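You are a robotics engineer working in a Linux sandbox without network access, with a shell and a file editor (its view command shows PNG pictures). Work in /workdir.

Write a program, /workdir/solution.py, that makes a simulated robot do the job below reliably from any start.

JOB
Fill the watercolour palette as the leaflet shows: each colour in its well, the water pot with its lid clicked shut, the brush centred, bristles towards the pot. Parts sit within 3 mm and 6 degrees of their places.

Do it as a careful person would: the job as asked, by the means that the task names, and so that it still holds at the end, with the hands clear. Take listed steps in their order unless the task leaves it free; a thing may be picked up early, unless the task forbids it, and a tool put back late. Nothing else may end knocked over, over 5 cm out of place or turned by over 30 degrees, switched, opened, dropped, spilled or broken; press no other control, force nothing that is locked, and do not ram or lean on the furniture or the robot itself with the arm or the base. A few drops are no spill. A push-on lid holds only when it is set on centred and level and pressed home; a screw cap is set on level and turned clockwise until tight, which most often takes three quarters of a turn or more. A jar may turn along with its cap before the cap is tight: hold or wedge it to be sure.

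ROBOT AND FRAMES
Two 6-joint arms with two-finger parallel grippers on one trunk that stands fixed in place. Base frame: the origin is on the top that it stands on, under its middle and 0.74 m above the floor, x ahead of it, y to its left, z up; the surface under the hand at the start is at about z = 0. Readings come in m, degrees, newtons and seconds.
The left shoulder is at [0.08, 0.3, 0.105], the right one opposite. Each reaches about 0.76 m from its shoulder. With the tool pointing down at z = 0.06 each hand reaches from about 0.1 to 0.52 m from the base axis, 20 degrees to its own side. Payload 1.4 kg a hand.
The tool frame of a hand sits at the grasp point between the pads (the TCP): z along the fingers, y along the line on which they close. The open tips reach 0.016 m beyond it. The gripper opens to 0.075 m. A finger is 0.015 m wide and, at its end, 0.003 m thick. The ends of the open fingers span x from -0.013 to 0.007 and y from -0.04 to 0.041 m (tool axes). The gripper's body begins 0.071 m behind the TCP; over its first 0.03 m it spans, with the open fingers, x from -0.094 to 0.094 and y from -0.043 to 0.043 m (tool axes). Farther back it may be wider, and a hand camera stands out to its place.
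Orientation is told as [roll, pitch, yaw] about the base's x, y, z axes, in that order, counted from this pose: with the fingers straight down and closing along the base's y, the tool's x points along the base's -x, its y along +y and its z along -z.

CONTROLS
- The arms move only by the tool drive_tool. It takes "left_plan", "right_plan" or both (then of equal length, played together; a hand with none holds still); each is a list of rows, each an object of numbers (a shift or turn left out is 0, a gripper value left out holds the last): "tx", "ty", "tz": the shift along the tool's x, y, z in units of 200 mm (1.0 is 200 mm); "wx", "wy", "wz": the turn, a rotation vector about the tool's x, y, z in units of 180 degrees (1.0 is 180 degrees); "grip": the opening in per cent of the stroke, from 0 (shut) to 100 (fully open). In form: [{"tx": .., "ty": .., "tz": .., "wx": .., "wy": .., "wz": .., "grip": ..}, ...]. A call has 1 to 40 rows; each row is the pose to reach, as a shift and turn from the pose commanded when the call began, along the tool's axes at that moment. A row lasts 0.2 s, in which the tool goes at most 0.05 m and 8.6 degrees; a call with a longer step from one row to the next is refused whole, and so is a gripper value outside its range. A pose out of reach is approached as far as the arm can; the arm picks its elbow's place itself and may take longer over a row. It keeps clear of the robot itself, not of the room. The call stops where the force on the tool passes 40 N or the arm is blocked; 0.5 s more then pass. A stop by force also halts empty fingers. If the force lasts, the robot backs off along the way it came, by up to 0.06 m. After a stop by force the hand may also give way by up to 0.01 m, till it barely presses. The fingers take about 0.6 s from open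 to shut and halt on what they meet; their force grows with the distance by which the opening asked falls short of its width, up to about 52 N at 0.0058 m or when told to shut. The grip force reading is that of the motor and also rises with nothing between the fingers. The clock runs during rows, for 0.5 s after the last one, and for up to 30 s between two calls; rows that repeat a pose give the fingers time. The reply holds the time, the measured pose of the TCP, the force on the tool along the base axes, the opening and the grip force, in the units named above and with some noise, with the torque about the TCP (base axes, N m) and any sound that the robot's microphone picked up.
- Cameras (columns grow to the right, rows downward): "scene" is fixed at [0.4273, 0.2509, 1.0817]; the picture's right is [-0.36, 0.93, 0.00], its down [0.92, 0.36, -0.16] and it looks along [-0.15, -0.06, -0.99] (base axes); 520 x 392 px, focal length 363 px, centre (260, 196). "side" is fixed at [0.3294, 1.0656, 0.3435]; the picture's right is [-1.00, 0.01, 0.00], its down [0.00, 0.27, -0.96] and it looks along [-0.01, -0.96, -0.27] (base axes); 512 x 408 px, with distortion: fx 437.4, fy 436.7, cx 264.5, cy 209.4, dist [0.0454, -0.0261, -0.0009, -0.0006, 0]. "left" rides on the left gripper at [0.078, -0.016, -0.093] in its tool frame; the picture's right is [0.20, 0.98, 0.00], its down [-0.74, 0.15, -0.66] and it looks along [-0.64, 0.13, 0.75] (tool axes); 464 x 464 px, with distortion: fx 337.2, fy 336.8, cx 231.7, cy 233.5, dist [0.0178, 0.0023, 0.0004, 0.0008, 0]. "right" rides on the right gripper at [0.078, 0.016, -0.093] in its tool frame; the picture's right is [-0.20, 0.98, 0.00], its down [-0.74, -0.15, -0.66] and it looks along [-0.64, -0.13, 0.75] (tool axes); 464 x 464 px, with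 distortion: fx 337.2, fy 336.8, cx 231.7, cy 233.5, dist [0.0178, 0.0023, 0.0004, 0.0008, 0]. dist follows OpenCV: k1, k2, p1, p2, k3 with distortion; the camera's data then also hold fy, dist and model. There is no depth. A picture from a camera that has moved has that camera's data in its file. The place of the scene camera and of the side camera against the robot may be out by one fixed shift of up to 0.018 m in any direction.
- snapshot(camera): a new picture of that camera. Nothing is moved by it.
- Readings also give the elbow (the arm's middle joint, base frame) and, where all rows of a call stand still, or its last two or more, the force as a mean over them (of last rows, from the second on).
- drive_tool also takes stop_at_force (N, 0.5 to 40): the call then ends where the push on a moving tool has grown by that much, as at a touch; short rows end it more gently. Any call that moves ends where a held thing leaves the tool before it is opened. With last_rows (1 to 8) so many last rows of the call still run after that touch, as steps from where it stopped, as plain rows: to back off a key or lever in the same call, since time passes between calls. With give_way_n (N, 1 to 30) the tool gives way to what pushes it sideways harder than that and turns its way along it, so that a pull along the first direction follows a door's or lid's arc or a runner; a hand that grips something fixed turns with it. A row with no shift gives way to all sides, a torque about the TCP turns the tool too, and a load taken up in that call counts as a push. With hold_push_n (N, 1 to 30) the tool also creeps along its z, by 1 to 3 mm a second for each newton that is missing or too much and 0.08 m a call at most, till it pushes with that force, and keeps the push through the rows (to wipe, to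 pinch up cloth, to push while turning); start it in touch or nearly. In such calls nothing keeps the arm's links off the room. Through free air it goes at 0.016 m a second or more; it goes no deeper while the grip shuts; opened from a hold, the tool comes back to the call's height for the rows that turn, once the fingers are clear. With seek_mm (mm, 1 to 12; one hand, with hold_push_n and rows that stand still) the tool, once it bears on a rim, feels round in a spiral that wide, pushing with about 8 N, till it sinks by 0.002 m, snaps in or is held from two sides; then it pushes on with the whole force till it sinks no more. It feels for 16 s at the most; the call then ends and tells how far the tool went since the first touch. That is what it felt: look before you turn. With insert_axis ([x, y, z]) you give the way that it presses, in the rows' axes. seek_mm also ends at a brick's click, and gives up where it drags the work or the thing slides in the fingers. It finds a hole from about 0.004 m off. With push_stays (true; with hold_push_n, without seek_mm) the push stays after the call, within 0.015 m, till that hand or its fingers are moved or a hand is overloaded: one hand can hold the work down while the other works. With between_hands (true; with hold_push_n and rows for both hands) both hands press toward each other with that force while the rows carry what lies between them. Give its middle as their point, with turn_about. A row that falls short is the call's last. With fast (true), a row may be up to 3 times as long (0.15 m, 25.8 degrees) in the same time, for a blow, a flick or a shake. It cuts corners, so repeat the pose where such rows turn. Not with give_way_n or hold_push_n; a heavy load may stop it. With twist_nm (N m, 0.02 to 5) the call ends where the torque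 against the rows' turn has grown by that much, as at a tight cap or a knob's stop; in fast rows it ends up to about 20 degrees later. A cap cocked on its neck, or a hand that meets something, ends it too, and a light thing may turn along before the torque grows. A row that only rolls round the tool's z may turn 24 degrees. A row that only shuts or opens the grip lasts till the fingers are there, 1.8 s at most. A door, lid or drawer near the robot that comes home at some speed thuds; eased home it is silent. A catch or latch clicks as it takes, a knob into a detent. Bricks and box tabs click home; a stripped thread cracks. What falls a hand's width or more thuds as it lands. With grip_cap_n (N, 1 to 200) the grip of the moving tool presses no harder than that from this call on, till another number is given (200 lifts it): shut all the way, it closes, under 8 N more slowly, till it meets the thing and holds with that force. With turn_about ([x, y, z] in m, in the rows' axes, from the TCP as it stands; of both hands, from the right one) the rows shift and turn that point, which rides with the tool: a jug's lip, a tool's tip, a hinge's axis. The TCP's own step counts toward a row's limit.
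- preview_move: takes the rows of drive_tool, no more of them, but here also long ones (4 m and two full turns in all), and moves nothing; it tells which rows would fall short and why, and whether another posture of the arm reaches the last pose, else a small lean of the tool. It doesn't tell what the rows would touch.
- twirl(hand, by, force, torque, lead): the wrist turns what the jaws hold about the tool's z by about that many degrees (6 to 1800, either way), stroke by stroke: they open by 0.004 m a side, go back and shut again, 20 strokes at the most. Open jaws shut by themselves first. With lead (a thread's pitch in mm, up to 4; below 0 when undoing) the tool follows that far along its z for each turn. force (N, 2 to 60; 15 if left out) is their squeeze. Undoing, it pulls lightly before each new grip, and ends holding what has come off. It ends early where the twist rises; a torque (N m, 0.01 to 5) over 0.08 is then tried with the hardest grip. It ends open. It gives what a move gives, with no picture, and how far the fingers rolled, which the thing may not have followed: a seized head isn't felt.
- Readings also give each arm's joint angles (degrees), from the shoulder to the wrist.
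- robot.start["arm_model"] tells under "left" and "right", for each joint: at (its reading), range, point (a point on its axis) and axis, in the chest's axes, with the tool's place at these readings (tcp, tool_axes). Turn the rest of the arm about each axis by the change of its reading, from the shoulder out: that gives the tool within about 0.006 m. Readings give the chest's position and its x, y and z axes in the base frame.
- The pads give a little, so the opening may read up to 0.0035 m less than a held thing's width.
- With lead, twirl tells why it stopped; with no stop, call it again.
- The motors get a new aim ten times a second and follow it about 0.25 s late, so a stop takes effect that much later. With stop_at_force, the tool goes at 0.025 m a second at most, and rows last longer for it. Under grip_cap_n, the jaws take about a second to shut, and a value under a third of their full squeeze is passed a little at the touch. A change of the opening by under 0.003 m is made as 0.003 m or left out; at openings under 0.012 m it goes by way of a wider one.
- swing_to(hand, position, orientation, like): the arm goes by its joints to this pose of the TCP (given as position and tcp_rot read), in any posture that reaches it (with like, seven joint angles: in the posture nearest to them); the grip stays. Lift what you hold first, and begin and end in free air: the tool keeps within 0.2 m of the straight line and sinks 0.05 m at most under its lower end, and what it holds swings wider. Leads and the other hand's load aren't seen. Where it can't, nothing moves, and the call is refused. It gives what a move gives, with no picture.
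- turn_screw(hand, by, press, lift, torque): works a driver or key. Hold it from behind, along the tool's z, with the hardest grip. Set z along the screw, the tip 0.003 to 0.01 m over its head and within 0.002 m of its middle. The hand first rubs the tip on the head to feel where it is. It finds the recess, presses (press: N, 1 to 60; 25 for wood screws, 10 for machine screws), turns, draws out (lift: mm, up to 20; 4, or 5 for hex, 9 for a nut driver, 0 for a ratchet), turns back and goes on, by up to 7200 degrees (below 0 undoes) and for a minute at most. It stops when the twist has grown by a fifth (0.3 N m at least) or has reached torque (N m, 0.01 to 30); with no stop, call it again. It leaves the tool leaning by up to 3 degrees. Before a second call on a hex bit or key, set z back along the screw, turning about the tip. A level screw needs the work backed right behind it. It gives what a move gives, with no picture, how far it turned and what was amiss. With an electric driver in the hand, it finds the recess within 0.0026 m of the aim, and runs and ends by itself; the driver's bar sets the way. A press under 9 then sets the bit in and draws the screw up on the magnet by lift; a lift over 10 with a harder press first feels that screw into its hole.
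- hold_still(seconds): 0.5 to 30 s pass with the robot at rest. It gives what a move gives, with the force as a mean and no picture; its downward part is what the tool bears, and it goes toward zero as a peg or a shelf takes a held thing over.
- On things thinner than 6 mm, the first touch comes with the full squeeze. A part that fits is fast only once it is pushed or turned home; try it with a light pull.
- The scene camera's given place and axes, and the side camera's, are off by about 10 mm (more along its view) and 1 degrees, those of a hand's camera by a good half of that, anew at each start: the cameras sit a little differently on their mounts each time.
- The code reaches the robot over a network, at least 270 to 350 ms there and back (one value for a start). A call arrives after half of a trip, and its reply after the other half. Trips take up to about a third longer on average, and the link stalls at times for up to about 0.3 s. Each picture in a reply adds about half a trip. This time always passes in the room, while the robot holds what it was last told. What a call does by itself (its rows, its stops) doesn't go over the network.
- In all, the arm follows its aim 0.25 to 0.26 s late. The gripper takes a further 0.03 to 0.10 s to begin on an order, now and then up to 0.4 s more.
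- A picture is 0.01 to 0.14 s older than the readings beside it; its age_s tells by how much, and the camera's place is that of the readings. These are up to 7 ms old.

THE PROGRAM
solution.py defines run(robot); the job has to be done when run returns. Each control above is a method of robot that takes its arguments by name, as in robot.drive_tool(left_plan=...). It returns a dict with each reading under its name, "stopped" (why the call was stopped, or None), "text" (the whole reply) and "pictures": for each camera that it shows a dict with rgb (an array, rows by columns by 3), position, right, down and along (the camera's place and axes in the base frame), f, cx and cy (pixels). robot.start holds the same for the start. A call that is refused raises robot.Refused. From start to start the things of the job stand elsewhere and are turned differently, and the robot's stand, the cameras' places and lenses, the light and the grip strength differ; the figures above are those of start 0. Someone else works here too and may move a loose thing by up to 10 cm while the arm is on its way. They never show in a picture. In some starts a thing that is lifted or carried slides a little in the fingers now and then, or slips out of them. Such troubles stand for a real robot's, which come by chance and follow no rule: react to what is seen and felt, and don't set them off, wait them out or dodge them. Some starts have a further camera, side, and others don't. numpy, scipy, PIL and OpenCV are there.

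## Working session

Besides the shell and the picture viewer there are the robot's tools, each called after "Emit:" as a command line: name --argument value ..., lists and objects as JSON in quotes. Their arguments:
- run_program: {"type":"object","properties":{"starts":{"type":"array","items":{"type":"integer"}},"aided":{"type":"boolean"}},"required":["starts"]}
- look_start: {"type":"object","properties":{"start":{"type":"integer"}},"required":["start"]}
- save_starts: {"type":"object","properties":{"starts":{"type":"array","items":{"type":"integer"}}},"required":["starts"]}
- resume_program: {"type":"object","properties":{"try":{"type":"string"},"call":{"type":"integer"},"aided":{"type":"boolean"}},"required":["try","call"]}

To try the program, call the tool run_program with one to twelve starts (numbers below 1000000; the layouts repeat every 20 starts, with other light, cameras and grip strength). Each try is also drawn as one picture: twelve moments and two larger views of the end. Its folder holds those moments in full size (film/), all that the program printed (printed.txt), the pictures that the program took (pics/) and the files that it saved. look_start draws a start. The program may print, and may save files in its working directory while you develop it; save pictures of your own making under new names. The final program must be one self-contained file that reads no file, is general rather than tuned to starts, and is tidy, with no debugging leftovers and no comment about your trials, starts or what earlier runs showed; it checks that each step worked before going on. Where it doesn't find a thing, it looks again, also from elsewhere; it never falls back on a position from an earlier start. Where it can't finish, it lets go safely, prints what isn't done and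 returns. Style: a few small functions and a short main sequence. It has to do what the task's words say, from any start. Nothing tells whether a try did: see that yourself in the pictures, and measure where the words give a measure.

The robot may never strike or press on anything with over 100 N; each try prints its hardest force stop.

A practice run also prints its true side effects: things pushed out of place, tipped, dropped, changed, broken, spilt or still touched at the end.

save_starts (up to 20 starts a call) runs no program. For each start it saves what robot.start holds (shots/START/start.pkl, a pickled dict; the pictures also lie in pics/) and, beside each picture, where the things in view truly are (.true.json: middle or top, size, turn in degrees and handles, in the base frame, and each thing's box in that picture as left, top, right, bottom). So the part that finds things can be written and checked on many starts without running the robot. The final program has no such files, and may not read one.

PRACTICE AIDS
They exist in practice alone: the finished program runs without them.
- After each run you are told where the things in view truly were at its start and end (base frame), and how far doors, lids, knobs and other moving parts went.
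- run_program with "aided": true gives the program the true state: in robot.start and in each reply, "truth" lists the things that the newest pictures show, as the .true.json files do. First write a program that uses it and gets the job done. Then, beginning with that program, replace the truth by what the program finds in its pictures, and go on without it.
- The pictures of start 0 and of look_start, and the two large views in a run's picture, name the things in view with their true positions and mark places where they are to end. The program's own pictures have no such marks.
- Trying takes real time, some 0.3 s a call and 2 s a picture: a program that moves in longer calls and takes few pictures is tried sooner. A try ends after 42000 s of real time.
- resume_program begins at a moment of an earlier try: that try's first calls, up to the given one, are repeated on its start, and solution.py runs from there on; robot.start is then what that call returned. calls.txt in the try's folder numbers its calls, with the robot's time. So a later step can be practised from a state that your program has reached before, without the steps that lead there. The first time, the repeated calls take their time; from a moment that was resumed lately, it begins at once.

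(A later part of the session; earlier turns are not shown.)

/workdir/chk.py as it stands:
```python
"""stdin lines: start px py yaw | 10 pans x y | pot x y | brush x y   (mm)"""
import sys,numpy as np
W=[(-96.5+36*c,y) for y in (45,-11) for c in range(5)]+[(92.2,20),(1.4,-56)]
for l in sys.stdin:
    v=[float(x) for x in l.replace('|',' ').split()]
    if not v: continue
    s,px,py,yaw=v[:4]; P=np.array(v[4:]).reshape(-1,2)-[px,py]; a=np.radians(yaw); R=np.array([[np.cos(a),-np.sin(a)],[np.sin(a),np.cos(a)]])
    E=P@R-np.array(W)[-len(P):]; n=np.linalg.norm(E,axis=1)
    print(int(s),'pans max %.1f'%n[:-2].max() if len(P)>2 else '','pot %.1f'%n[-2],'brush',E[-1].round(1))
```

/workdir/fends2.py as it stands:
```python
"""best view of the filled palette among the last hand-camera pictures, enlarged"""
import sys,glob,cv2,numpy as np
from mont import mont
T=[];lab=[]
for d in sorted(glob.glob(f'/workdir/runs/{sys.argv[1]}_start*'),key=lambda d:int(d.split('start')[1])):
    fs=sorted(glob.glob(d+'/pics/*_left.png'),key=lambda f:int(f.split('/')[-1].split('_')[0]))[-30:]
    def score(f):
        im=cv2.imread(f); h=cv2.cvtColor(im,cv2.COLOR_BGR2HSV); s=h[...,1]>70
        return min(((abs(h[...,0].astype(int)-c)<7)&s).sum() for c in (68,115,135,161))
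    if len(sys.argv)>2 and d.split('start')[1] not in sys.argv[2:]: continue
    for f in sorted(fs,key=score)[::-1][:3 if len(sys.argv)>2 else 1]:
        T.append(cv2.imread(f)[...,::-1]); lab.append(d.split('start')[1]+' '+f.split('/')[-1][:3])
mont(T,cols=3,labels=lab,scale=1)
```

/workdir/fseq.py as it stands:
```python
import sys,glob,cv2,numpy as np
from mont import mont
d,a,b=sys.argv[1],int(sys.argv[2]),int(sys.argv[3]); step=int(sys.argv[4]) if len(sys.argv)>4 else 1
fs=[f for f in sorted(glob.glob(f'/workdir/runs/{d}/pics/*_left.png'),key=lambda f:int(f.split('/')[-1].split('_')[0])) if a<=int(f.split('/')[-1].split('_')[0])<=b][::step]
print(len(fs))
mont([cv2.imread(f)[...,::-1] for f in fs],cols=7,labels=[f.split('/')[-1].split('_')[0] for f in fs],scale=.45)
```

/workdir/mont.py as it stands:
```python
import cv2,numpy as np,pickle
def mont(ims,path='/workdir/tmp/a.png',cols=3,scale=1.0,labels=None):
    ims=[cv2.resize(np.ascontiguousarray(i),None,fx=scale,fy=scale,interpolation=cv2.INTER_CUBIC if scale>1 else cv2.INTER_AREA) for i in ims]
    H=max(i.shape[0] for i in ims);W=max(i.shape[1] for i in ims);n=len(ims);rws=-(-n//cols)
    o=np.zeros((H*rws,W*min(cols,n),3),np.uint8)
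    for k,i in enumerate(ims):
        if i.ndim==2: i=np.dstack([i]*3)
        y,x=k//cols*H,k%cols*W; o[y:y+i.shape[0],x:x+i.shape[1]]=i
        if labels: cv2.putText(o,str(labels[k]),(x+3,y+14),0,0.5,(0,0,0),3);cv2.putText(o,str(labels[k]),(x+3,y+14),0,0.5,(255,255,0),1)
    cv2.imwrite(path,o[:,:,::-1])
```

Emit:
run_program --starts '[147,138,144,151,143,140,141,146,149,150,152,157]'

```text
start 147: the program ran to its end; ended at 1013 s after 487 calls; force stops 0; side effects: none; picture: runs/039_start147/film.png
truly, at the start (base frame, m): beech palette middle [0.375, 0.166, 0.028], turned -136.0 degrees; white watercolour pan middle [0.224, 0.015, 0.016], turned -86.0 degrees; yellow watercolour pan middle [0.655, 0.3, 0.016], turned -76.0 degrees; orange watercolour pan middle [0.125, -0.04, 0.015], turned -67.0 degrees; red watercolour pan middle [0.471, 0.287, 0.016], turned -136.0 degrees; pink watercolour pan middle [0.514, 0.411, 0.016], turned 78.0 degrees; purple watercolour pan middle [0.195, 0.102, 0.016], turned 97.0 degrees; blue watercolour pan middle [0.449, 0.401, 0.016], turned 7.0 degrees; green watercolour pan middle [0.097, 0.029, 0.016], turned -120.0 degrees; brown watercolour pan middle [0.626, 0.393, 0.012], turned -2.0 degrees; black watercolour pan middle [0.571, 0.214, 0.016], turned 68.0 degrees; steel water pot middle [0.282, -0.012, 0.027], turned -136.0 degrees; wash brush middle [0.291, 0.253, 0.022], turned -136.0 degrees; teal pot lid middle [0.193, -0.096, 0.015], turned -78.0 degrees; watercolour board middle [0.361, 0.181, 0.009], turned -136.0 degrees; watercolour palette leaflet middle [0.558, -0.005, 0.133], turned -133.0 degrees
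truly, at the end (base frame, m): beech palette middle [0.375, 0.166, 0.028], turned -136.0 degrees; white watercolour pan middle [0.475, 0.201, 0.03], turned -136.0 degrees; yellow watercolour pan middle [0.45, 0.175, 0.03], turned -137.0 degrees; orange watercolour pan middle [0.424, 0.151, 0.03], turned 45.0 degrees; red watercolour pan middle [0.397, 0.126, 0.03], turned -136.0 degrees; pink watercolour pan middle [0.372, 0.101, 0.03], turned 44.0 degrees; purple watercolour pan middle [0.437, 0.241, 0.03], turned 44.0 degrees; blue watercolour pan middle [0.411, 0.216, 0.03], turned -137.0 degrees; green watercolour pan middle [0.385, 0.191, 0.03], turned -136.0 degrees; brown watercolour pan middle [0.359, 0.166, 0.03], turned -136.0 degrees; black watercolour pan middle [0.333, 0.141, 0.03], turned 43.0 degrees; steel water pot middle [0.322, 0.088, 0.037], turned -125.0 degrees; wash brush middle [0.335, 0.205, 0.04], turned -136.0 degrees; teal pot lid middle [0.322, 0.088, 0.052], turned -49.0 degrees
The palette is filled.

start 138: the program ran to its end; ended at 1030 s after 442 calls; force stops 0; side effects: none; picture: runs/039_start138/film.png
truly, at the start (base frame, m): beech palette middle [0.375, 0.163, 0.028], turned -135.0 degrees; white watercolour pan middle [0.204, 0.025, 0.016], turned -52.0 degrees; yellow watercolour pan middle [0.534, 0.371, 0.016], turned 50.0 degrees; orange watercolour pan middle [0.128, -0.056, 0.013], turned -35.0 degrees; red watercolour pan middle [0.508, 0.325, 0.016], turned 145.0 degrees; pink watercolour pan middle [0.308, 0.489, 0.007], turned -172.0 degrees; purple watercolour pan middle [0.117, 0.069, 0.016], turned -138.0 degrees; blue watercolour pan middle [0.475, 0.438, 0.016], turned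 137.0 degrees; green watercolour pan middle [0.103, 0.135, 0.007], turned -38.0 degrees; brown watercolour pan middle [0.617, 0.36, 0.016], turned -136.0 degrees; black watercolour pan middle [0.592, 0.226, 0.016], turned 174.0 degrees; steel water pot middle [0.289, 0.005, 0.027], turned 102.0 degrees; wash brush middle [0.288, 0.247, 0.022], turned -135.0 degrees; teal pot lid middle [0.198, -0.12, 0.014], turned 54.0 degrees; watercolour board middle [0.361, 0.177, 0.009], turned -135.0 degrees; watercolour palette leaflet middle [0.548, -0.01, 0.133], turned -135.0 degrees
truly, at the end (base frame, m): beech palette middle [0.375, 0.163, 0.028], turned -135.0 degrees; white watercolour pan middle [0.475, 0.198, 0.03], turned 45.0 degrees; yellow watercolour pan middle [0.45, 0.173, 0.03], turned 45.0 degrees; orange watercolour pan middle [0.424, 0.148, 0.03], turned 45.0 degrees; red watercolour pan middle [0.399, 0.123, 0.03], turned 45.0 degrees; pink watercolour pan middle [0.372, 0.097, 0.03], turned 45.0 degrees; purple watercolour pan middle [0.435, 0.239, 0.03], turned -135.0 degrees; blue watercolour pan middle [0.41, 0.213, 0.03], turned 45.0 degrees; green watercolour pan middle [0.385, 0.188, 0.03], turned 45.0 degrees; brown watercolour pan middle [0.359, 0.163, 0.03], turned -135.0 degrees; black watercolour pan middle [0.334, 0.138, 0.03], turned -135.0 degrees; steel water pot middle [0.323, 0.084, 0.037], turned 98.0 degrees; wash brush middle [0.334, 0.201, 0.04], turned -135.0 degrees; teal pot lid middle [0.323, 0.084, 0.052], turned 113.0 degrees
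attempt: stopped in row 12 (left hand): the held thing left the tool; the commanded pose is now the measured one
The palette is filled.

start 144: the program ran to its end; ended at 6265 s after 2617 calls; force stops 0; side effects: none; picture: runs/039_start144/film.png
truly, at the start (base frame, m): beech palette middle [0.362, 0.126, 0.028], turned -136.0 degrees; white watercolour pan middle [0.223, -0.013, 0.016], turned 130.0 degrees; yellow watercolour pan middle [0.638, 0.313, 0.016], turned 86.0 degrees; orange watercolour pan middle [0.135, -0.075, 0.012], turned -72.0 degrees; red watercolour pan middle [0.489, 0.251, 0.016], turned 124.0 degrees; pink watercolour pan middle [0.433, 0.409, 0.016], turned 145.0 degrees; purple watercolour pan middle [0.153, 0.032, 0.016], turned -36.0 degrees; blue watercolour pan middle [0.381, 0.371, 0.016], turned 74.0 degrees; green watercolour pan middle [0.096, 0.079, 0.016], turned -138.0 degrees; brown watercolour pan middle [0.571, 0.391, 0.016], turned 50.0 degrees; black watercolour pan middle [0.556, 0.298, 0.016], turned 156.0 degrees; steel water pot middle [0.272, -0.045, 0.027], turned 63.0 degrees; wash brush middle [0.288, 0.247, 0.022], turned -135.0 degrees; teal pot lid middle [0.234, -0.134, 0.013], turned 7.0 degrees; watercolour board middle [0.361, 0.177, 0.009], turned -135.0 degrees; watercolour palette leaflet middle [0.529, -0.038, 0.133], turned -135.0 degrees
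truly, at the end (base frame, m): beech palette middle [0.361, 0.125, 0.028], turned -136.0 degrees; white watercolour pan middle [0.462, 0.16, 0.03], turned -136.0 degrees; yellow watercolour pan middle [0.437, 0.135, 0.03], turned 43.0 degrees; orange watercolour pan middle [0.411, 0.109, 0.03], turned -136.0 degrees; red watercolour pan middle [0.384, 0.085, 0.03], turned 44.0 degrees; pink watercolour pan middle [0.358, 0.06, 0.03], turned 44.0 degrees; purple watercolour pan middle [0.424, 0.2, 0.03], turned 44.0 degrees; blue watercolour pan middle [0.398, 0.175, 0.03], turned 44.0 degrees; green watercolour pan middle [0.372, 0.15, 0.03], turned -136.0 degrees; brown watercolour pan middle [0.346, 0.126, 0.03], turned 43.0 degrees; black watercolour pan middle [0.32, 0.1, 0.03], turned -137.0 degrees; steel water pot middle [0.262, -0.025, 0.031], turned 134.0 degrees; wash brush middle [0.321, 0.165, 0.04], turned -137.0 degrees; teal pot lid middle [0.234, -0.134, 0.012], turned 7.0 degrees
attempt: the orange pan did not go in
attempt: stopped in row 7 (left hand): the held thing left the tool; the commanded pose is now the measured one
attempt: the water pot is not between the fingers
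attempt: the water pot is not where it was
attempt: the water pot is not where it was
attempt: the water pot is not where it was
Not done: water pot, lid

start 151: the program ran to its end; ended at 982 s after 440 calls; force stops 0; side effects: none; picture: runs/039_start151/film.png
truly, at the start (base frame, m): beech palette middle [0.375, 0.163, 0.028], turned -135.0 degrees; white watercolour pan middle [0.124, -0.055, 0.013], turned 141.0 degrees; yellow watercolour pan middle [0.701, 0.299, 0.007], turned -48.0 degrees; orange watercolour pan middle [0.187, 0.015, 0.016], turned -142.0 degrees; red watercolour pan middle [0.613, 0.261, 0.016], turned -27.0 degrees; pink watercolour pan middle [0.395, 0.349, 0.016], turned 9.0 degrees; purple watercolour pan middle [0.194, 0.089, 0.016], turned -15.0 degrees; blue watercolour pan middle [0.447, 0.32, 0.016], turned -99.0 degrees; green watercolour pan middle [0.105, 0.189, 0.007], turned -7.0 degrees; brown watercolour pan middle [0.594, 0.414, 0.012], turned 16.0 degrees; black watercolour pan middle [0.558, 0.2, 0.016], turned 46.0 degrees; steel water pot middle [0.269, -0.016, 0.027], turned -166.0 degrees; wash brush middle [0.288, 0.247, 0.022], turned -135.0 degrees; teal pot lid middle [0.23, -0.074, 0.015], turned -135.0 degrees; watercolour board middle [0.361, 0.177, 0.009], turned -135.0 degrees; watercolour palette leaflet middle [0.544, -0.026, 0.133], turned -137.0 degrees
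truly, at the end (base frame, m): beech palette middle [0.374, 0.163, 0.028], turned -135.0 degrees; white watercolour pan middle [0.475, 0.199, 0.03], turned -135.0 degrees; yellow watercolour pan middle [0.449, 0.174, 0.03], turned 45.0 degrees; orange watercolour pan middle [0.424, 0.149, 0.03], turned -135.0 degrees; red watercolour pan middle [0.398, 0.124, 0.03], turned 45.0 degrees; pink watercolour pan middle [0.373, 0.097, 0.03], turned 46.0 degrees; purple watercolour pan middle [0.435, 0.239, 0.03], turned 45.0 degrees; blue watercolour pan middle [0.41, 0.214, 0.03], turned -135.0 degrees; green watercolour pan middle [0.385, 0.188, 0.03], turned 45.0 degrees; brown watercolour pan middle [0.359, 0.162, 0.03], turned 45.0 degrees; black watercolour pan middle [0.333, 0.137, 0.03], turned 44.0 degrees; steel water pot middle [0.324, 0.083, 0.037], turned -138.0 degrees; wash brush middle [0.334, 0.201, 0.04], turned -135.0 degrees; teal pot lid middle [0.324, 0.083, 0.052], turned -103.0 degrees
attempt: the pink pan did not go in
The palette is filled.

start 143: the program ran to its end; ended at 1106 s after 519 calls; force stops 0; side effects: none; picture: runs/039_start143/film.png
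truly, at the start (base frame, m): beech palette middle [0.375, 0.163, 0.028], turned -135.0 degrees; white watercolour pan middle [0.242, 0.041, 0.016], turned -78.0 degrees; yellow watercolour pan middle [0.568, 0.299, 0.016], turned -132.0 degrees; orange watercolour pan middle [0.223, -0.157, 0.011], turned -90.0 degrees; red watercolour pan middle [0.625, 0.39, 0.012], turned 103.0 degrees; pink watercolour pan middle [0.487, 0.354, 0.016], turned -173.0 degrees; purple watercolour pan middle [0.11, 0.049, 0.016], turned -86.0 degrees; blue watercolour pan middle [0.556, 0.454, 0.012], turned -155.0 degrees; green watercolour pan middle [0.117, 0.164, 0.007], turned -53.0 degrees; brown watercolour pan middle [0.617, 0.313, 0.016], turned -105.0 degrees; black watercolour pan middle [0.501, 0.129, 0.016], turned 96.0 degrees; steel water pot middle [0.286, -0.018, 0.027], turned -135.0 degrees; wash brush middle [0.288, 0.247, 0.022], turned -135.0 degrees; teal pot lid middle [0.152, -0.083, 0.012], turned 153.0 degrees; watercolour palette leaflet middle [0.548, -0.01, 0.133], turned -135.0 degrees
truly, at the end (base frame, m): beech palette middle [0.374, 0.162, 0.028], turned -135.0 degrees; white watercolour pan middle [0.474, 0.199, 0.03], turned -135.0 degrees; yellow watercolour pan middle [0.449, 0.173, 0.03], turned -135.0 degrees; orange watercolour pan middle [0.424, 0.148, 0.03], turned -135.0 degrees; red watercolour pan middle [0.398, 0.123, 0.03], turned 45.0 degrees; pink watercolour pan middle [0.373, 0.097, 0.03], turned -135.0 degrees; purple watercolour pan middle [0.435, 0.239, 0.03], turned -135.0 degrees; blue watercolour pan middle [0.409, 0.213, 0.03], turned -136.0 degrees; green watercolour pan middle [0.384, 0.188, 0.03], turned -135.0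 degrees; brown watercolour pan middle [0.359, 0.162, 0.03], turned -135.0 degrees; black watercolour pan middle [0.333, 0.136, 0.03], turned 45.0 degrees; steel water pot middle [0.323, 0.083, 0.037], turned -120.0 degrees; wash brush middle [0.333, 0.2, 0.04], turned -135.0 degrees; teal pot lid middle [0.323, 0.083, 0.052], turned -145.0 degrees
attempt: the orange pan is not between the fingers
attempt: the green pan is not where it was
attempt: the arm did not get where it was sent
The palette is filled.

start 140: the program ran to its end; ended at 1122 s after 506 calls; force stops 0; side effects: none; picture: runs/039_start140/film.png
truly, at the start (base frame, m): beech palette middle [0.375, 0.163, 0.028], turned -135.0 degrees; white watercolour pan middle [0.192, 0.006, 0.016], turned 26.0 degrees; yellow watercolour pan middle [0.689, 0.328, 0.011], turned 3.0 degrees; orange watercolour pan middle [0.182, -0.119, 0.012], turned 88.0 degrees; red watercolour pan middle [0.655, 0.264, 0.013], turned -114.0 degrees; pink watercolour pan middle [0.482, 0.372, 0.016], turned -8.0 degrees; purple watercolour pan middle [0.127, 0.113, 0.016], turned -97.0 degrees; blue watercolour pan middle [0.296, 0.445, 0.007], turned 171.0 degrees; green watercolour pan middle [0.1, 0.019, 0.016], turned 74.0 degrees; brown watercolour pan middle [0.594, 0.346, 0.016], turned -143.0 degrees; black watercolour pan middle [0.492, 0.111, 0.015], turned 41.0 degrees; steel water pot middle [0.266, -0.01, 0.027], turned 131.0 degrees; wash brush middle [0.288, 0.247, 0.022], turned -135.0 degrees; teal pot lid middle [0.23, -0.161, 0.011], turned 155.0 degrees; watercolour board middle [0.361, 0.177, 0.009], turned -135.0 degrees; watercolour palette leaflet middle [0.548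, -0.01, 0.133], turned -135.0 degrees
truly, at the end (base frame, m): beech palette middle [0.374, 0.163, 0.028], turned -135.0 degrees; white watercolour pan middle [0.474, 0.2, 0.03], turned 45.0 degrees; yellow watercolour pan middle [0.448, 0.174, 0.03], turned 45.0 degrees; orange watercolour pan middle [0.423, 0.149, 0.03], turned -135.0 degrees; red watercolour pan middle [0.398, 0.124, 0.03], turned -135.0 degrees; pink watercolour pan middle [0.372, 0.098, 0.03], turned -135.0 degrees; purple watercolour pan middle [0.435, 0.239, 0.03], turned 45.0 degrees; blue watercolour pan middle [0.409, 0.214, 0.03], turned 45.0 degrees; green watercolour pan middle [0.384, 0.188, 0.03], turned 46.0 degrees; brown watercolour pan middle [0.358, 0.164, 0.03], turned -135.0 degrees; black watercolour pan middle [0.332, 0.138, 0.03], turned -135.0 degrees; steel water pot middle [0.322, 0.085, 0.037], turned 134.0 degrees; wash brush middle [0.333, 0.202, 0.04], turned -135.0 degrees; teal pot lid middle [0.322, 0.085, 0.052], turned -145.0 degrees
attempt: the black pan did not go in
attempt: the black pan did not go in
The palette is filled.

start 141: the program ran to its end; ended at 911 s after 399 calls; force stops 0; side effects: none; picture: runs/039_start141/film.png
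truly, at the start (base frame, m): beech palette middle [0.393, 0.166, 0.028], turned -135.0 degrees; white watercolour pan middle [0.227, 0.028, 0.016], turned 139.0 degrees; yellow watercolour pan middle [0.604, 0.285, 0.016], turned 119.0 degrees; orange watercolour pan middle [0.185, -0.042, 0.016], turned -156.0 degrees; red watercolour pan middle [0.624, 0.357, 0.016], turned -60.0 degrees; pink watercolour pan middle [0.523, 0.454, 0.016], turned 114.0 degrees; purple watercolour pan middle [0.089, 0.169, 0.007], turned 45.0 degrees; blue watercolour pan middle [0.392, 0.393, 0.014], turned -3.0 degrees; green watercolour pan middle [0.119, 0.007, 0.016], turned -69.0 degrees; brown watercolour pan middle [0.587, 0.391, 0.016], turned 147.0 degrees; black watercolour pan middle [0.473, 0.1, 0.016], turned 94.0 degrees; steel water pot middle [0.304, -0.039, 0.027], turned -120.0 degrees; wash brush middle [0.307, 0.251, 0.022], turned -135.0 degrees; teal pot lid middle [0.263, -0.1, 0.015], turned -137.0 degrees; watercolour board middle [0.379, 0.18, 0.009], turned -135.0 degrees; watercolour palette leaflet middle [0.56, -0.009, 0.133], turned -134.0 degrees
truly, at the end (base frame, m): beech palette middle [0.393, 0.166, 0.028], turned -135.0 degrees; white watercolour pan middle [0.493, 0.202, 0.03], turned 45.0 degrees; yellow watercolour pan middle [0.468, 0.176, 0.03], turned 44.0 degrees; orange watercolour pan middle [0.441, 0.151, 0.03], turned -135.0 degrees; red watercolour pan middle [0.416, 0.126, 0.03], turned -135.0 degrees; pink watercolour pan middle [0.391, 0.1, 0.03], turned 45.0 degrees; purple watercolour pan middle [0.453, 0.242, 0.03], turned 45.0 degrees; blue watercolour pan middle [0.428, 0.216, 0.03], turned -135.0 degrees; green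 watercolour pan middle [0.402, 0.191, 0.03], turned 45.0 degrees; brown watercolour pan middle [0.377, 0.165, 0.03], turned 45.0 degrees; black watercolour pan middle [0.351, 0.14, 0.03], turned 45.0 degrees; steel water pot middle [0.341, 0.087, 0.037], turned -83.0 degrees; wash brush middle [0.352, 0.204, 0.04], turned -135.0 degrees; teal pot lid middle [0.341, 0.087, 0.052], turned -62.0 degrees
attempt: things lie otherwise than they seemed
attempt: things lie otherwise than they seemed
The palette is filled.

start 146: the program ran to its end; ended at 1146 s after 493 calls; force stops 0; side effects: none; picture: runs/039_start146/film.png
truly, at the start (base frame, m): beech palette middle [0.375, 0.163, 0.028], turned -135.0 degrees; white watercolour pan middle [0.243, -0.153, 0.012], turned -101.0 degrees; yellow watercolour pan middle [0.696, 0.295, 0.007], turned -41.0 degrees; orange watercolour pan middle [0.166, -0.011, 0.016], turned -135.0 degrees; red watercolour pan middle [0.579, 0.326, 0.016], turned -36.0 degrees; pink watercolour pan middle [0.282, 0.452, 0.007], turned 105.0 degrees; purple watercolour pan middle [0.151, 0.142, 0.016], turned 161.0 degrees; blue watercolour pan middle [0.538, 0.467, 0.012], turned -128.0 degrees; green watercolour pan middle [0.122, 0.086, 0.016], turned 6.0 degrees; brown watercolour pan middle [0.635, 0.37, 0.013], turned -99.0 degrees; black watercolour pan middle [0.59, 0.258, 0.016], turned -66.0 degrees; steel water pot middle [0.254, -0.011, 0.027], turned 151.0 degrees; wash brush middle [0.288, 0.247, 0.022], turned -135.0 degrees; teal pot lid middle [0.181, -0.118, 0.012], turned -108.0 degrees; watercolour palette leaflet middle [0.552, 0.009, 0.133], turned -136.0 degrees
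truly, at the end (base frame, m): beech palette middle [0.374, 0.162, 0.028], turned -135.0 degrees; white watercolour pan middle [0.474, 0.199, 0.03], turned -135.0 degrees; yellow watercolour pan middle [0.45, 0.174, 0.03], turned 45.0 degrees; orange watercolour pan middle [0.424, 0.148, 0.03], turned -135.0 degrees; red watercolour pan middle [0.398, 0.123, 0.03], turned 45.0 degrees; pink watercolour pan middle [0.373, 0.097, 0.03], turned 45.0 degrees; purple watercolour pan middle [0.435, 0.239, 0.03], turned -135.0 degrees; blue watercolour pan middle [0.409, 0.213, 0.03], turned -135.0 degrees; green watercolour pan middle [0.385, 0.188, 0.03], turned 45.0 degrees; brown watercolour pan middle [0.359, 0.162, 0.03], turned -135.0 degrees; black watercolour pan middle [0.333, 0.137, 0.03], turned -136.0 degrees; steel water pot middle [0.323, 0.084, 0.037], turned -177.0 degrees; wash brush middle [0.333, 0.201, 0.04], turned -135.0 degrees; teal pot lid middle [0.323, 0.084, 0.052], turned -35.0 degrees
The palette is filled.

start 149: the program ran to its end; ended at 922 s after 408 calls; force stops 0; side effects: none; picture: runs/039_start149/film.png
truly, at the start (base frame, m): beech palette middle [0.375, 0.163, 0.028], turned -135.0 degrees; white watercolour pan middle [0.23, 0.064, 0.016], turned -105.0 degrees; yellow watercolour pan middle [0.595, 0.304, 0.016], turned -176.0 degrees; orange watercolour pan middle [0.173, -0.052, 0.016], turned -138.0 degrees; red watercolour pan middle [0.541, 0.342, 0.016], turned 120.0 degrees; pink watercolour pan middle [0.46, 0.433, 0.016], turned 106.0 degrees; purple watercolour pan middle [0.129, 0.004, 0.016], turned 3.0 degrees; blue watercolour pan middle [0.533, 0.463, 0.015], turned 76.0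 degrees; green watercolour pan middle [0.11, 0.137, 0.012], turned -87.0 degrees; brown watercolour pan middle [0.617, 0.361, 0.016], turned -136.0 degrees; black watercolour pan middle [0.556, 0.228, 0.016], turned -38.0 degrees; steel water pot middle [0.267, -0.001, 0.027], turned -37.0 degrees; wash brush middle [0.288, 0.247, 0.022], turned -135.0 degrees; teal pot lid middle [0.24, -0.124, 0.015], turned 97.0 degrees; watercolour board middle [0.361, 0.177, 0.009], turned -135.0 degrees; watercolour palette leaflet middle [0.555, 0.01, 0.133], turned -134.0 degrees
truly, at the end (base frame, m): beech palette middle [0.374, 0.163, 0.028], turned -135.0 degrees; white watercolour pan middle [0.474, 0.2, 0.03], turned -135.0 degrees; yellow watercolour pan middle [0.449, 0.175, 0.03], turned -135.0 degrees; orange watercolour pan middle [0.423, 0.149, 0.03], turned -135.0 degrees; red watercolour pan middle [0.398, 0.123, 0.03], turned 45.0 degrees; pink watercolour pan middle [0.373, 0.097, 0.03], turned 45.0 degrees; purple watercolour pan middle [0.435, 0.239, 0.03], turned 44.0 degrees; blue watercolour pan middle [0.41, 0.214, 0.03], turned 45.0 degrees; green watercolour pan middle [0.384, 0.189, 0.03], turned -135.0 degrees; brown watercolour pan middle [0.359, 0.164, 0.03], turned -135.0 degrees; black watercolour pan middle [0.334, 0.138, 0.03], turned -135.0 degrees; steel water pot middle [0.323, 0.084, 0.037], turned -55.0 degrees; wash brush middle [0.334, 0.202, 0.04], turned -135.0 degrees; teal pot lid middle [0.323, 0.084, 0.052], turned -174.0 degrees
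attempt: the blue pan is not where it was
attempt: stopped in row 6 (left hand): the held thing left the tool; the commanded pose is now the measured one
The palette is filled.

start 150: the program ran to its end; ended at 1120 s after 465 calls; force stops 0; side effects: none; picture: runs/039_start150/film.png
truly, at the start (base frame, m): beech palette middle [0.375, 0.163, 0.028], turned -135.0 degrees; white watercolour pan middle [0.136, -0.065, 0.012], turned -135.0 degrees; yellow watercolour pan middle [0.648, 0.298, 0.016], turned 178.0 degrees; orange watercolour pan middle [0.184, -0.006, 0.016], turned -105.0 degrees; red watercolour pan middle [0.466, 0.303, 0.016], turned 122.0 degrees; pink watercolour pan middle [0.476, 0.38, 0.016], turned 70.0 degrees; purple watercolour pan middle [0.198, 0.1, 0.016], turned -162.0 degrees; blue watercolour pan middle [0.376, 0.462, 0.007], turned 11.0 degrees; green watercolour pan middle [0.124, 0.027, 0.016], turned 114.0 degrees; brown watercolour pan middle [0.624, 0.398, 0.007], turned 50.0 degrees; black watercolour pan middle [0.539, 0.28, 0.016], turned -8.0 degrees; steel water pot middle [0.286, -0.018, 0.027], turned -135.0 degrees; wash brush middle [0.288, 0.247, 0.022], turned -135.0 degrees; teal pot lid middle [0.278, -0.105, 0.013], turned 72.0 degrees; watercolour palette leaflet middle [0.56, 0.021, 0.133], turned -135.0 degrees
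truly, at the end (base frame, m): beech palette middle [0.374, 0.163, 0.028], turned -135.0 degrees; white watercolour pan middle [0.475, 0.2, 0.03], turned 45.0 degrees; yellow watercolour pan middle [0.449, 0.175, 0.03], turned 45.0 degrees; orange watercolour pan middle [0.424, 0.149, 0.03], turned -135.0 degrees; red watercolour pan middle [0.398, 0.124, 0.03], turned 45.0 degrees; pink watercolour pan middle [0.373, 0.097, 0.03], turned 45.0 degrees; purple watercolour pan middle [0.435, 0.239, 0.03], turned -135.0 degrees; blue watercolour pan middle [0.41, 0.214, 0.03], turned -135.0 degrees; green watercolour pan middle [0.385, 0.189, 0.03], turned -135.0 degrees; brown watercolour pan middle [0.359, 0.163, 0.03], turned 45.0 degrees; black watercolour pan middle [0.333, 0.137, 0.03], turned -135.0 degrees; steel water pot middle [0.323, 0.084, 0.037], turned -137.0 degrees; wash brush middle [0.334, 0.202, 0.04], turned -135.0 degrees; teal pot lid middle [0.323, 0.084, 0.052], turned 118.0 degrees
attempt: the brown pan did not go in
attempt: stopped in row 3 (left hand): the held thing left the tool; the commanded pose is now the measured one
The palette is filled.

start 152: the program ran to its end; ended at 871 s after 386 calls; force stops 0; side effects: none; picture: runs/039_start152/film.png
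truly, at the start (base frame, m): beech palette middle [0.375, 0.163, 0.028], turned -135.0 degrees; white watercolour pan middle [0.134, -0.07, 0.012], turned 65.0 degrees; yellow watercolour pan middle [0.54, 0.312, 0.016], turned -73.0 degrees; orange watercolour pan middle [0.166, -0.011, 0.016], turned -135.0 degrees; red watercolour pan middle [0.66, 0.289, 0.016], turned 108.0 degrees; pink watercolour pan middle [0.531, 0.516, 0.007], turned 160.0 degrees; purple watercolour pan middle [0.155, 0.135, 0.016], turned -91.0 degrees; blue watercolour pan middle [0.343, 0.417, 0.007], turned -178.0 degrees; green watercolour pan middle [0.113, 0.091, 0.016], turned -65.0 degrees; brown watercolour pan middle [0.552, 0.368, 0.016], turned -135.0 degrees; black watercolour pan middle [0.507, 0.254, 0.016], turned -30.0 degrees; steel water pot middle [0.327, -0.04, 0.027], turned -131.0 degrees; wash brush middle [0.288, 0.247, 0.022], turned -135.0 degrees; teal pot lid middle [0.225, -0.117, 0.015], turned 163.0 degrees; watercolour board middle [0.361, 0.177, 0.009], turned -135.0 degrees; watercolour palette leaflet middle [0.552, -0.019, 0.133], turned -133.0 degrees
truly, at the end (base frame, m): beech palette middle [0.375, 0.162, 0.028], turned -135.0 degrees; white watercolour pan middle [0.475, 0.2, 0.03], turned -135.0 degrees; yellow watercolour pan middle [0.45, 0.173, 0.03], turned -136.0 degrees; orange watercolour pan middle [0.424, 0.148, 0.03], turned -135.0 degrees; red watercolour pan middle [0.399, 0.122, 0.03], turned 45.0 degrees; pink watercolour pan middle [0.373, 0.097, 0.03], turned 45.0 degrees; purple watercolour pan middle [0.436, 0.238, 0.03], turned 45.0 degrees; blue watercolour pan middle [0.41, 0.213, 0.03], turned 45.0 degrees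; green watercolour pan middle [0.385, 0.188, 0.03], turned 45.0 degrees; brown watercolour pan middle [0.359, 0.162, 0.03], turned -135.0 degrees; black watercolour pan middle [0.334, 0.137, 0.03], turned -135.0 degrees; steel water pot middle [0.323, 0.083, 0.037], turned -54.0 degrees; wash brush middle [0.334, 0.201, 0.04], turned -135.0 degrees; teal pot lid middle [0.323, 0.083, 0.052], turned 149.0 degrees
attempt: the white pan did not go in
attempt: the white pan did not go in
The palette is filled.

start 157: the program ran to its end; ended at 1064 s after 699 calls; force stops 0; side effects: none; picture: runs/039_start157/film.png
truly, at the start (base frame, m): beech palette middle [0.32, 0.194, 0.028], turned 38.0 degrees; white watercolour pan middle [0.19, -0.124, 0.011], turned -72.0 degrees; yellow watercolour pan middle [0.514, 0.366, 0.016], turned -177.0 degrees; orange watercolour pan middle [0.182, 0.066, 0.016], turned -148.0 degrees; red watercolour pan middle [0.619, 0.301, 0.013], turned -131.0 degrees; pink watercolour pan middle [0.373, 0.446, 0.016], turned 29.0 degrees; purple watercolour pan middle [0.075, 0.171, 0.012], turned -146.0 degrees; blue watercolour pan middle [0.233, 0.494, 0.007], turned -121.0 degrees; green watercolour pan middle [0.125, 0.183, 0.016], turned 49.0 degrees; brown watercolour pan middle [0.552, 0.412, 0.016], turned -107.0 degrees; black watercolour pan middle [0.354, 0.053, 0.016], turned 85.0 degrees; steel water pot middle [0.253, -0.003, 0.027], turned -153.0 degrees; wash brush middle [0.253, 0.282, 0.022], turned -135.0 degrees; teal pot lid middle [0.152, -0.07, 0.015], turned 46.0 degrees; watercolour board middle [0.325, 0.212, 0.009], turned -135.0 degrees; watercolour palette leaflet middle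 [0.516, 0.018, 0.133], turned -134.0 degrees
truly, at the end (base frame, m): beech palette middle [0.32, 0.195, 0.028], turned 38.0 degrees; white watercolour pan middle [0.216, 0.17, 0.03], turned 38.0 degrees; yellow watercolour pan middle [0.245, 0.193, 0.03], turned -142.0 degrees; orange watercolour pan middle [0.273, 0.215, 0.03], turned -142.0 degrees; red watercolour pan middle [0.301, 0.237, 0.03], turned -142.0 degrees; pink watercolour pan middle [0.33, 0.259, 0.03], turned 38.0 degrees; purple watercolour pan middle [0.251, 0.127, 0.03], turned -142.0 degrees; blue watercolour pan middle [0.279, 0.148, 0.03], turned -142.0 degrees; green watercolour pan middle [0.307, 0.171, 0.03], turned 38.0 degrees; brown watercolour pan middle [0.336, 0.192, 0.03], turned -142.0 degrees; black watercolour pan middle [0.364, 0.214, 0.03], turned 38.0 degrees; steel water pot middle [0.38, 0.266, 0.037], turned -144.0 degrees; wash brush middle [0.356, 0.152, 0.04], turned 38.0 degrees; teal pot lid middle [0.38, 0.266, 0.052], turned 144.0 degrees
attempt: things lie otherwise than they seemed
The palette is filled.
```

```bash
cd /workdir; cmp solution.py old/final_039.py && echo same; python3 chk.py <<'EOF'
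147 375 166 -136 | 475 201 450 175 424 151 397 126 372 101 437 241 411 216 385 191 359 166 333 141 | 322 88 | 335 205
138 375 163 -135 | 475 198 450 173 424 148 399 123 372 97 435 239 410 213 385 188 359 163 334 138 | 323 84 | 334 201
151 374 163 -135 | 475 199 449 174 424 149 398 124 373 97 435 239 410 214 385 188 359 162 333 137 | 324 83 | 334 201
143 374 162 -135 | 474 199 449 173 424 148 398 123 373 97 435 239 409 213 384 188 359 162 333 136 | 323 83 | 333 200
140 374 163 -135 | 474 200 448 174 423 149 398 124 372 98 435 239 409 214 384 188 358 164 332 138 | 322 85 | 333 202
141 393 166 -135 | 493 202 468 176 441 151 416 126 391 100 453 242 428 216 402 191 377 165 351 140 | 341 87 | 352 204
146 374 162 -135 | 474 199 450 174 424 148 398 123 373 97 435 239 409 213 385 188 359 162 333 137 | 323 84 | 333 201
149 374 163 -135 | 474 200 449 175 423 149 398 123 373 97 435 239 410 214 384 189 359 164 334 138 | 323 84 | 334 202
150 374 163 -135 | 475 200 449 175 424 149 398 124 373 97 435 239 410 214 385 189 359 163 333 137 | 323 84 | 334 202
152 375 162 -135 | 475 200 450 173 424 148 399 122 373 97 436 238 410 213 385 188 359 162 334 137 | 323 83 | 334 201
157 320 195 38 | 216 170 245 193 273 215 301 237 330 259 251 127 279 148 307 171 336 192 364 214 | 380 266 | 356 152
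EOF
ls runs/039_start144/pics | grep 'scene.png' | sort -n | tr '\n' ' '; python3 fseq.py 039_start144 370 500
```

```text
same
147 pans max 1.1 pot 0.7 brush [0.3 0.2]
138 pans max 1.4 pot 1.0 brush [0.7 0.1]
151 pans max 1.5 pot 1.2 brush [0.  0.8]
143 pans max 1.1 pot 0.3 brush [0.7 0.1]
140 pans max 1.4 pot 1.6 brush [ 0.  -0.6]
141 pans max 1.3 pot 1.0 brush [0.7 0.1]
146 pans max 1.7 pot 1.3 brush [ 0.  -0.6]
149 pans max 1.6 pot 0.3 brush [-0.7  0.1]
150 pans max 1.7 pot 0.3 brush [-0.7  0.1]
152 pans max 1.6 pot 1.0 brush [ 0.  -0.6]
157 pans max 1.6 pot 1.6 brush [ 0.5 -0. ]
000_scene.png 006_scene.png 027_scene.png 379_scene.png 488_scene.png 596_scene.png 722_scene.png 1049_scene.png 1408_scene.png 1726_scene.png 2046_scene.png 2373_scene.png 52
```

View /workdir/tmp/a.png

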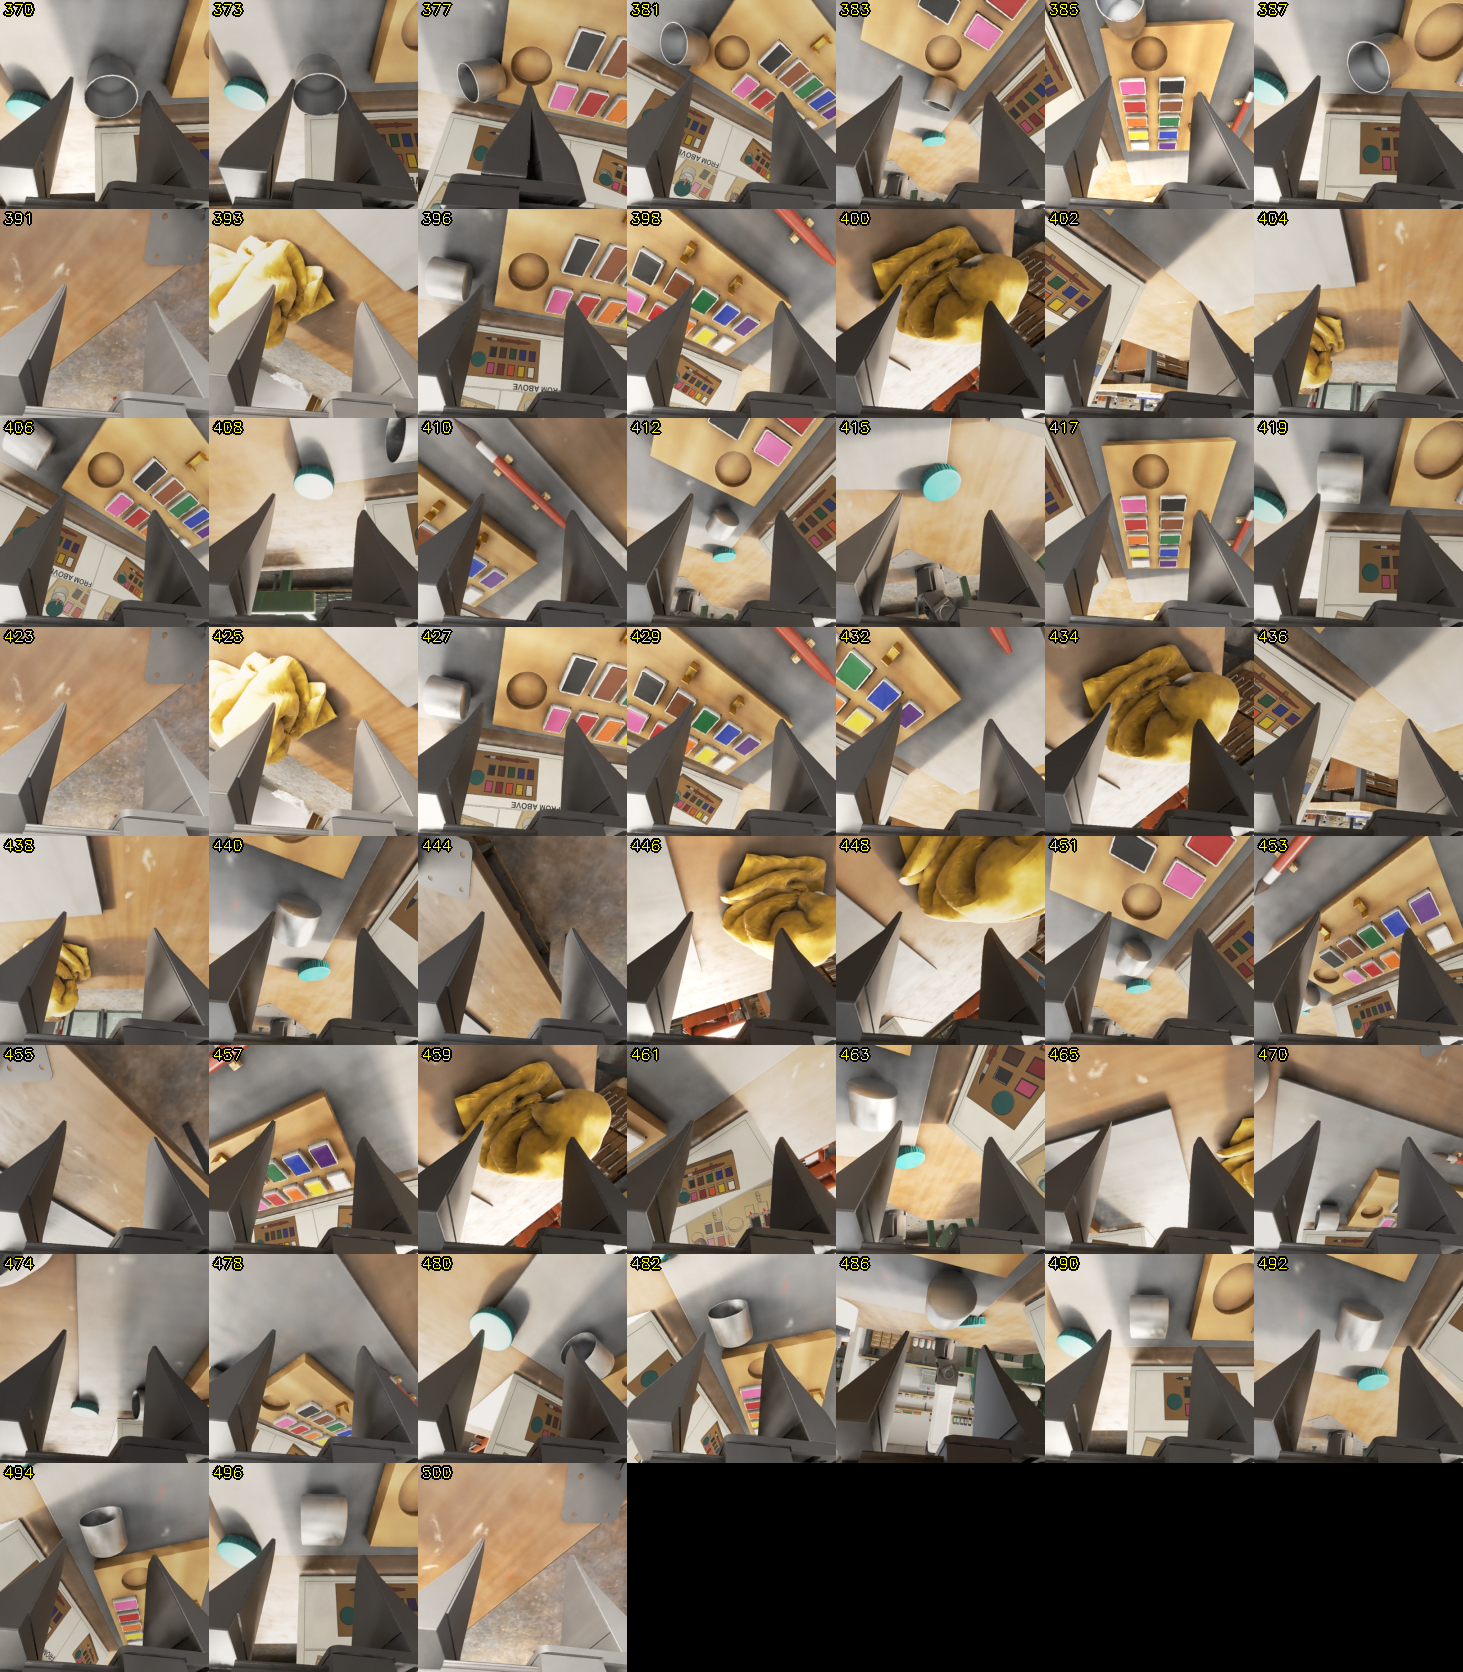

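```bash
cd /workdir; python3 fwhites.py 039; cp tmp/a.png tmp/whites039.png; python3 fends2.py 039; cp tmp/a.png tmp/ends039.png; cmp solution.py runs/039_start157/solution.py && echo 'solution.py is the file that was run'
```

```text
solution.py is the file that was run
```

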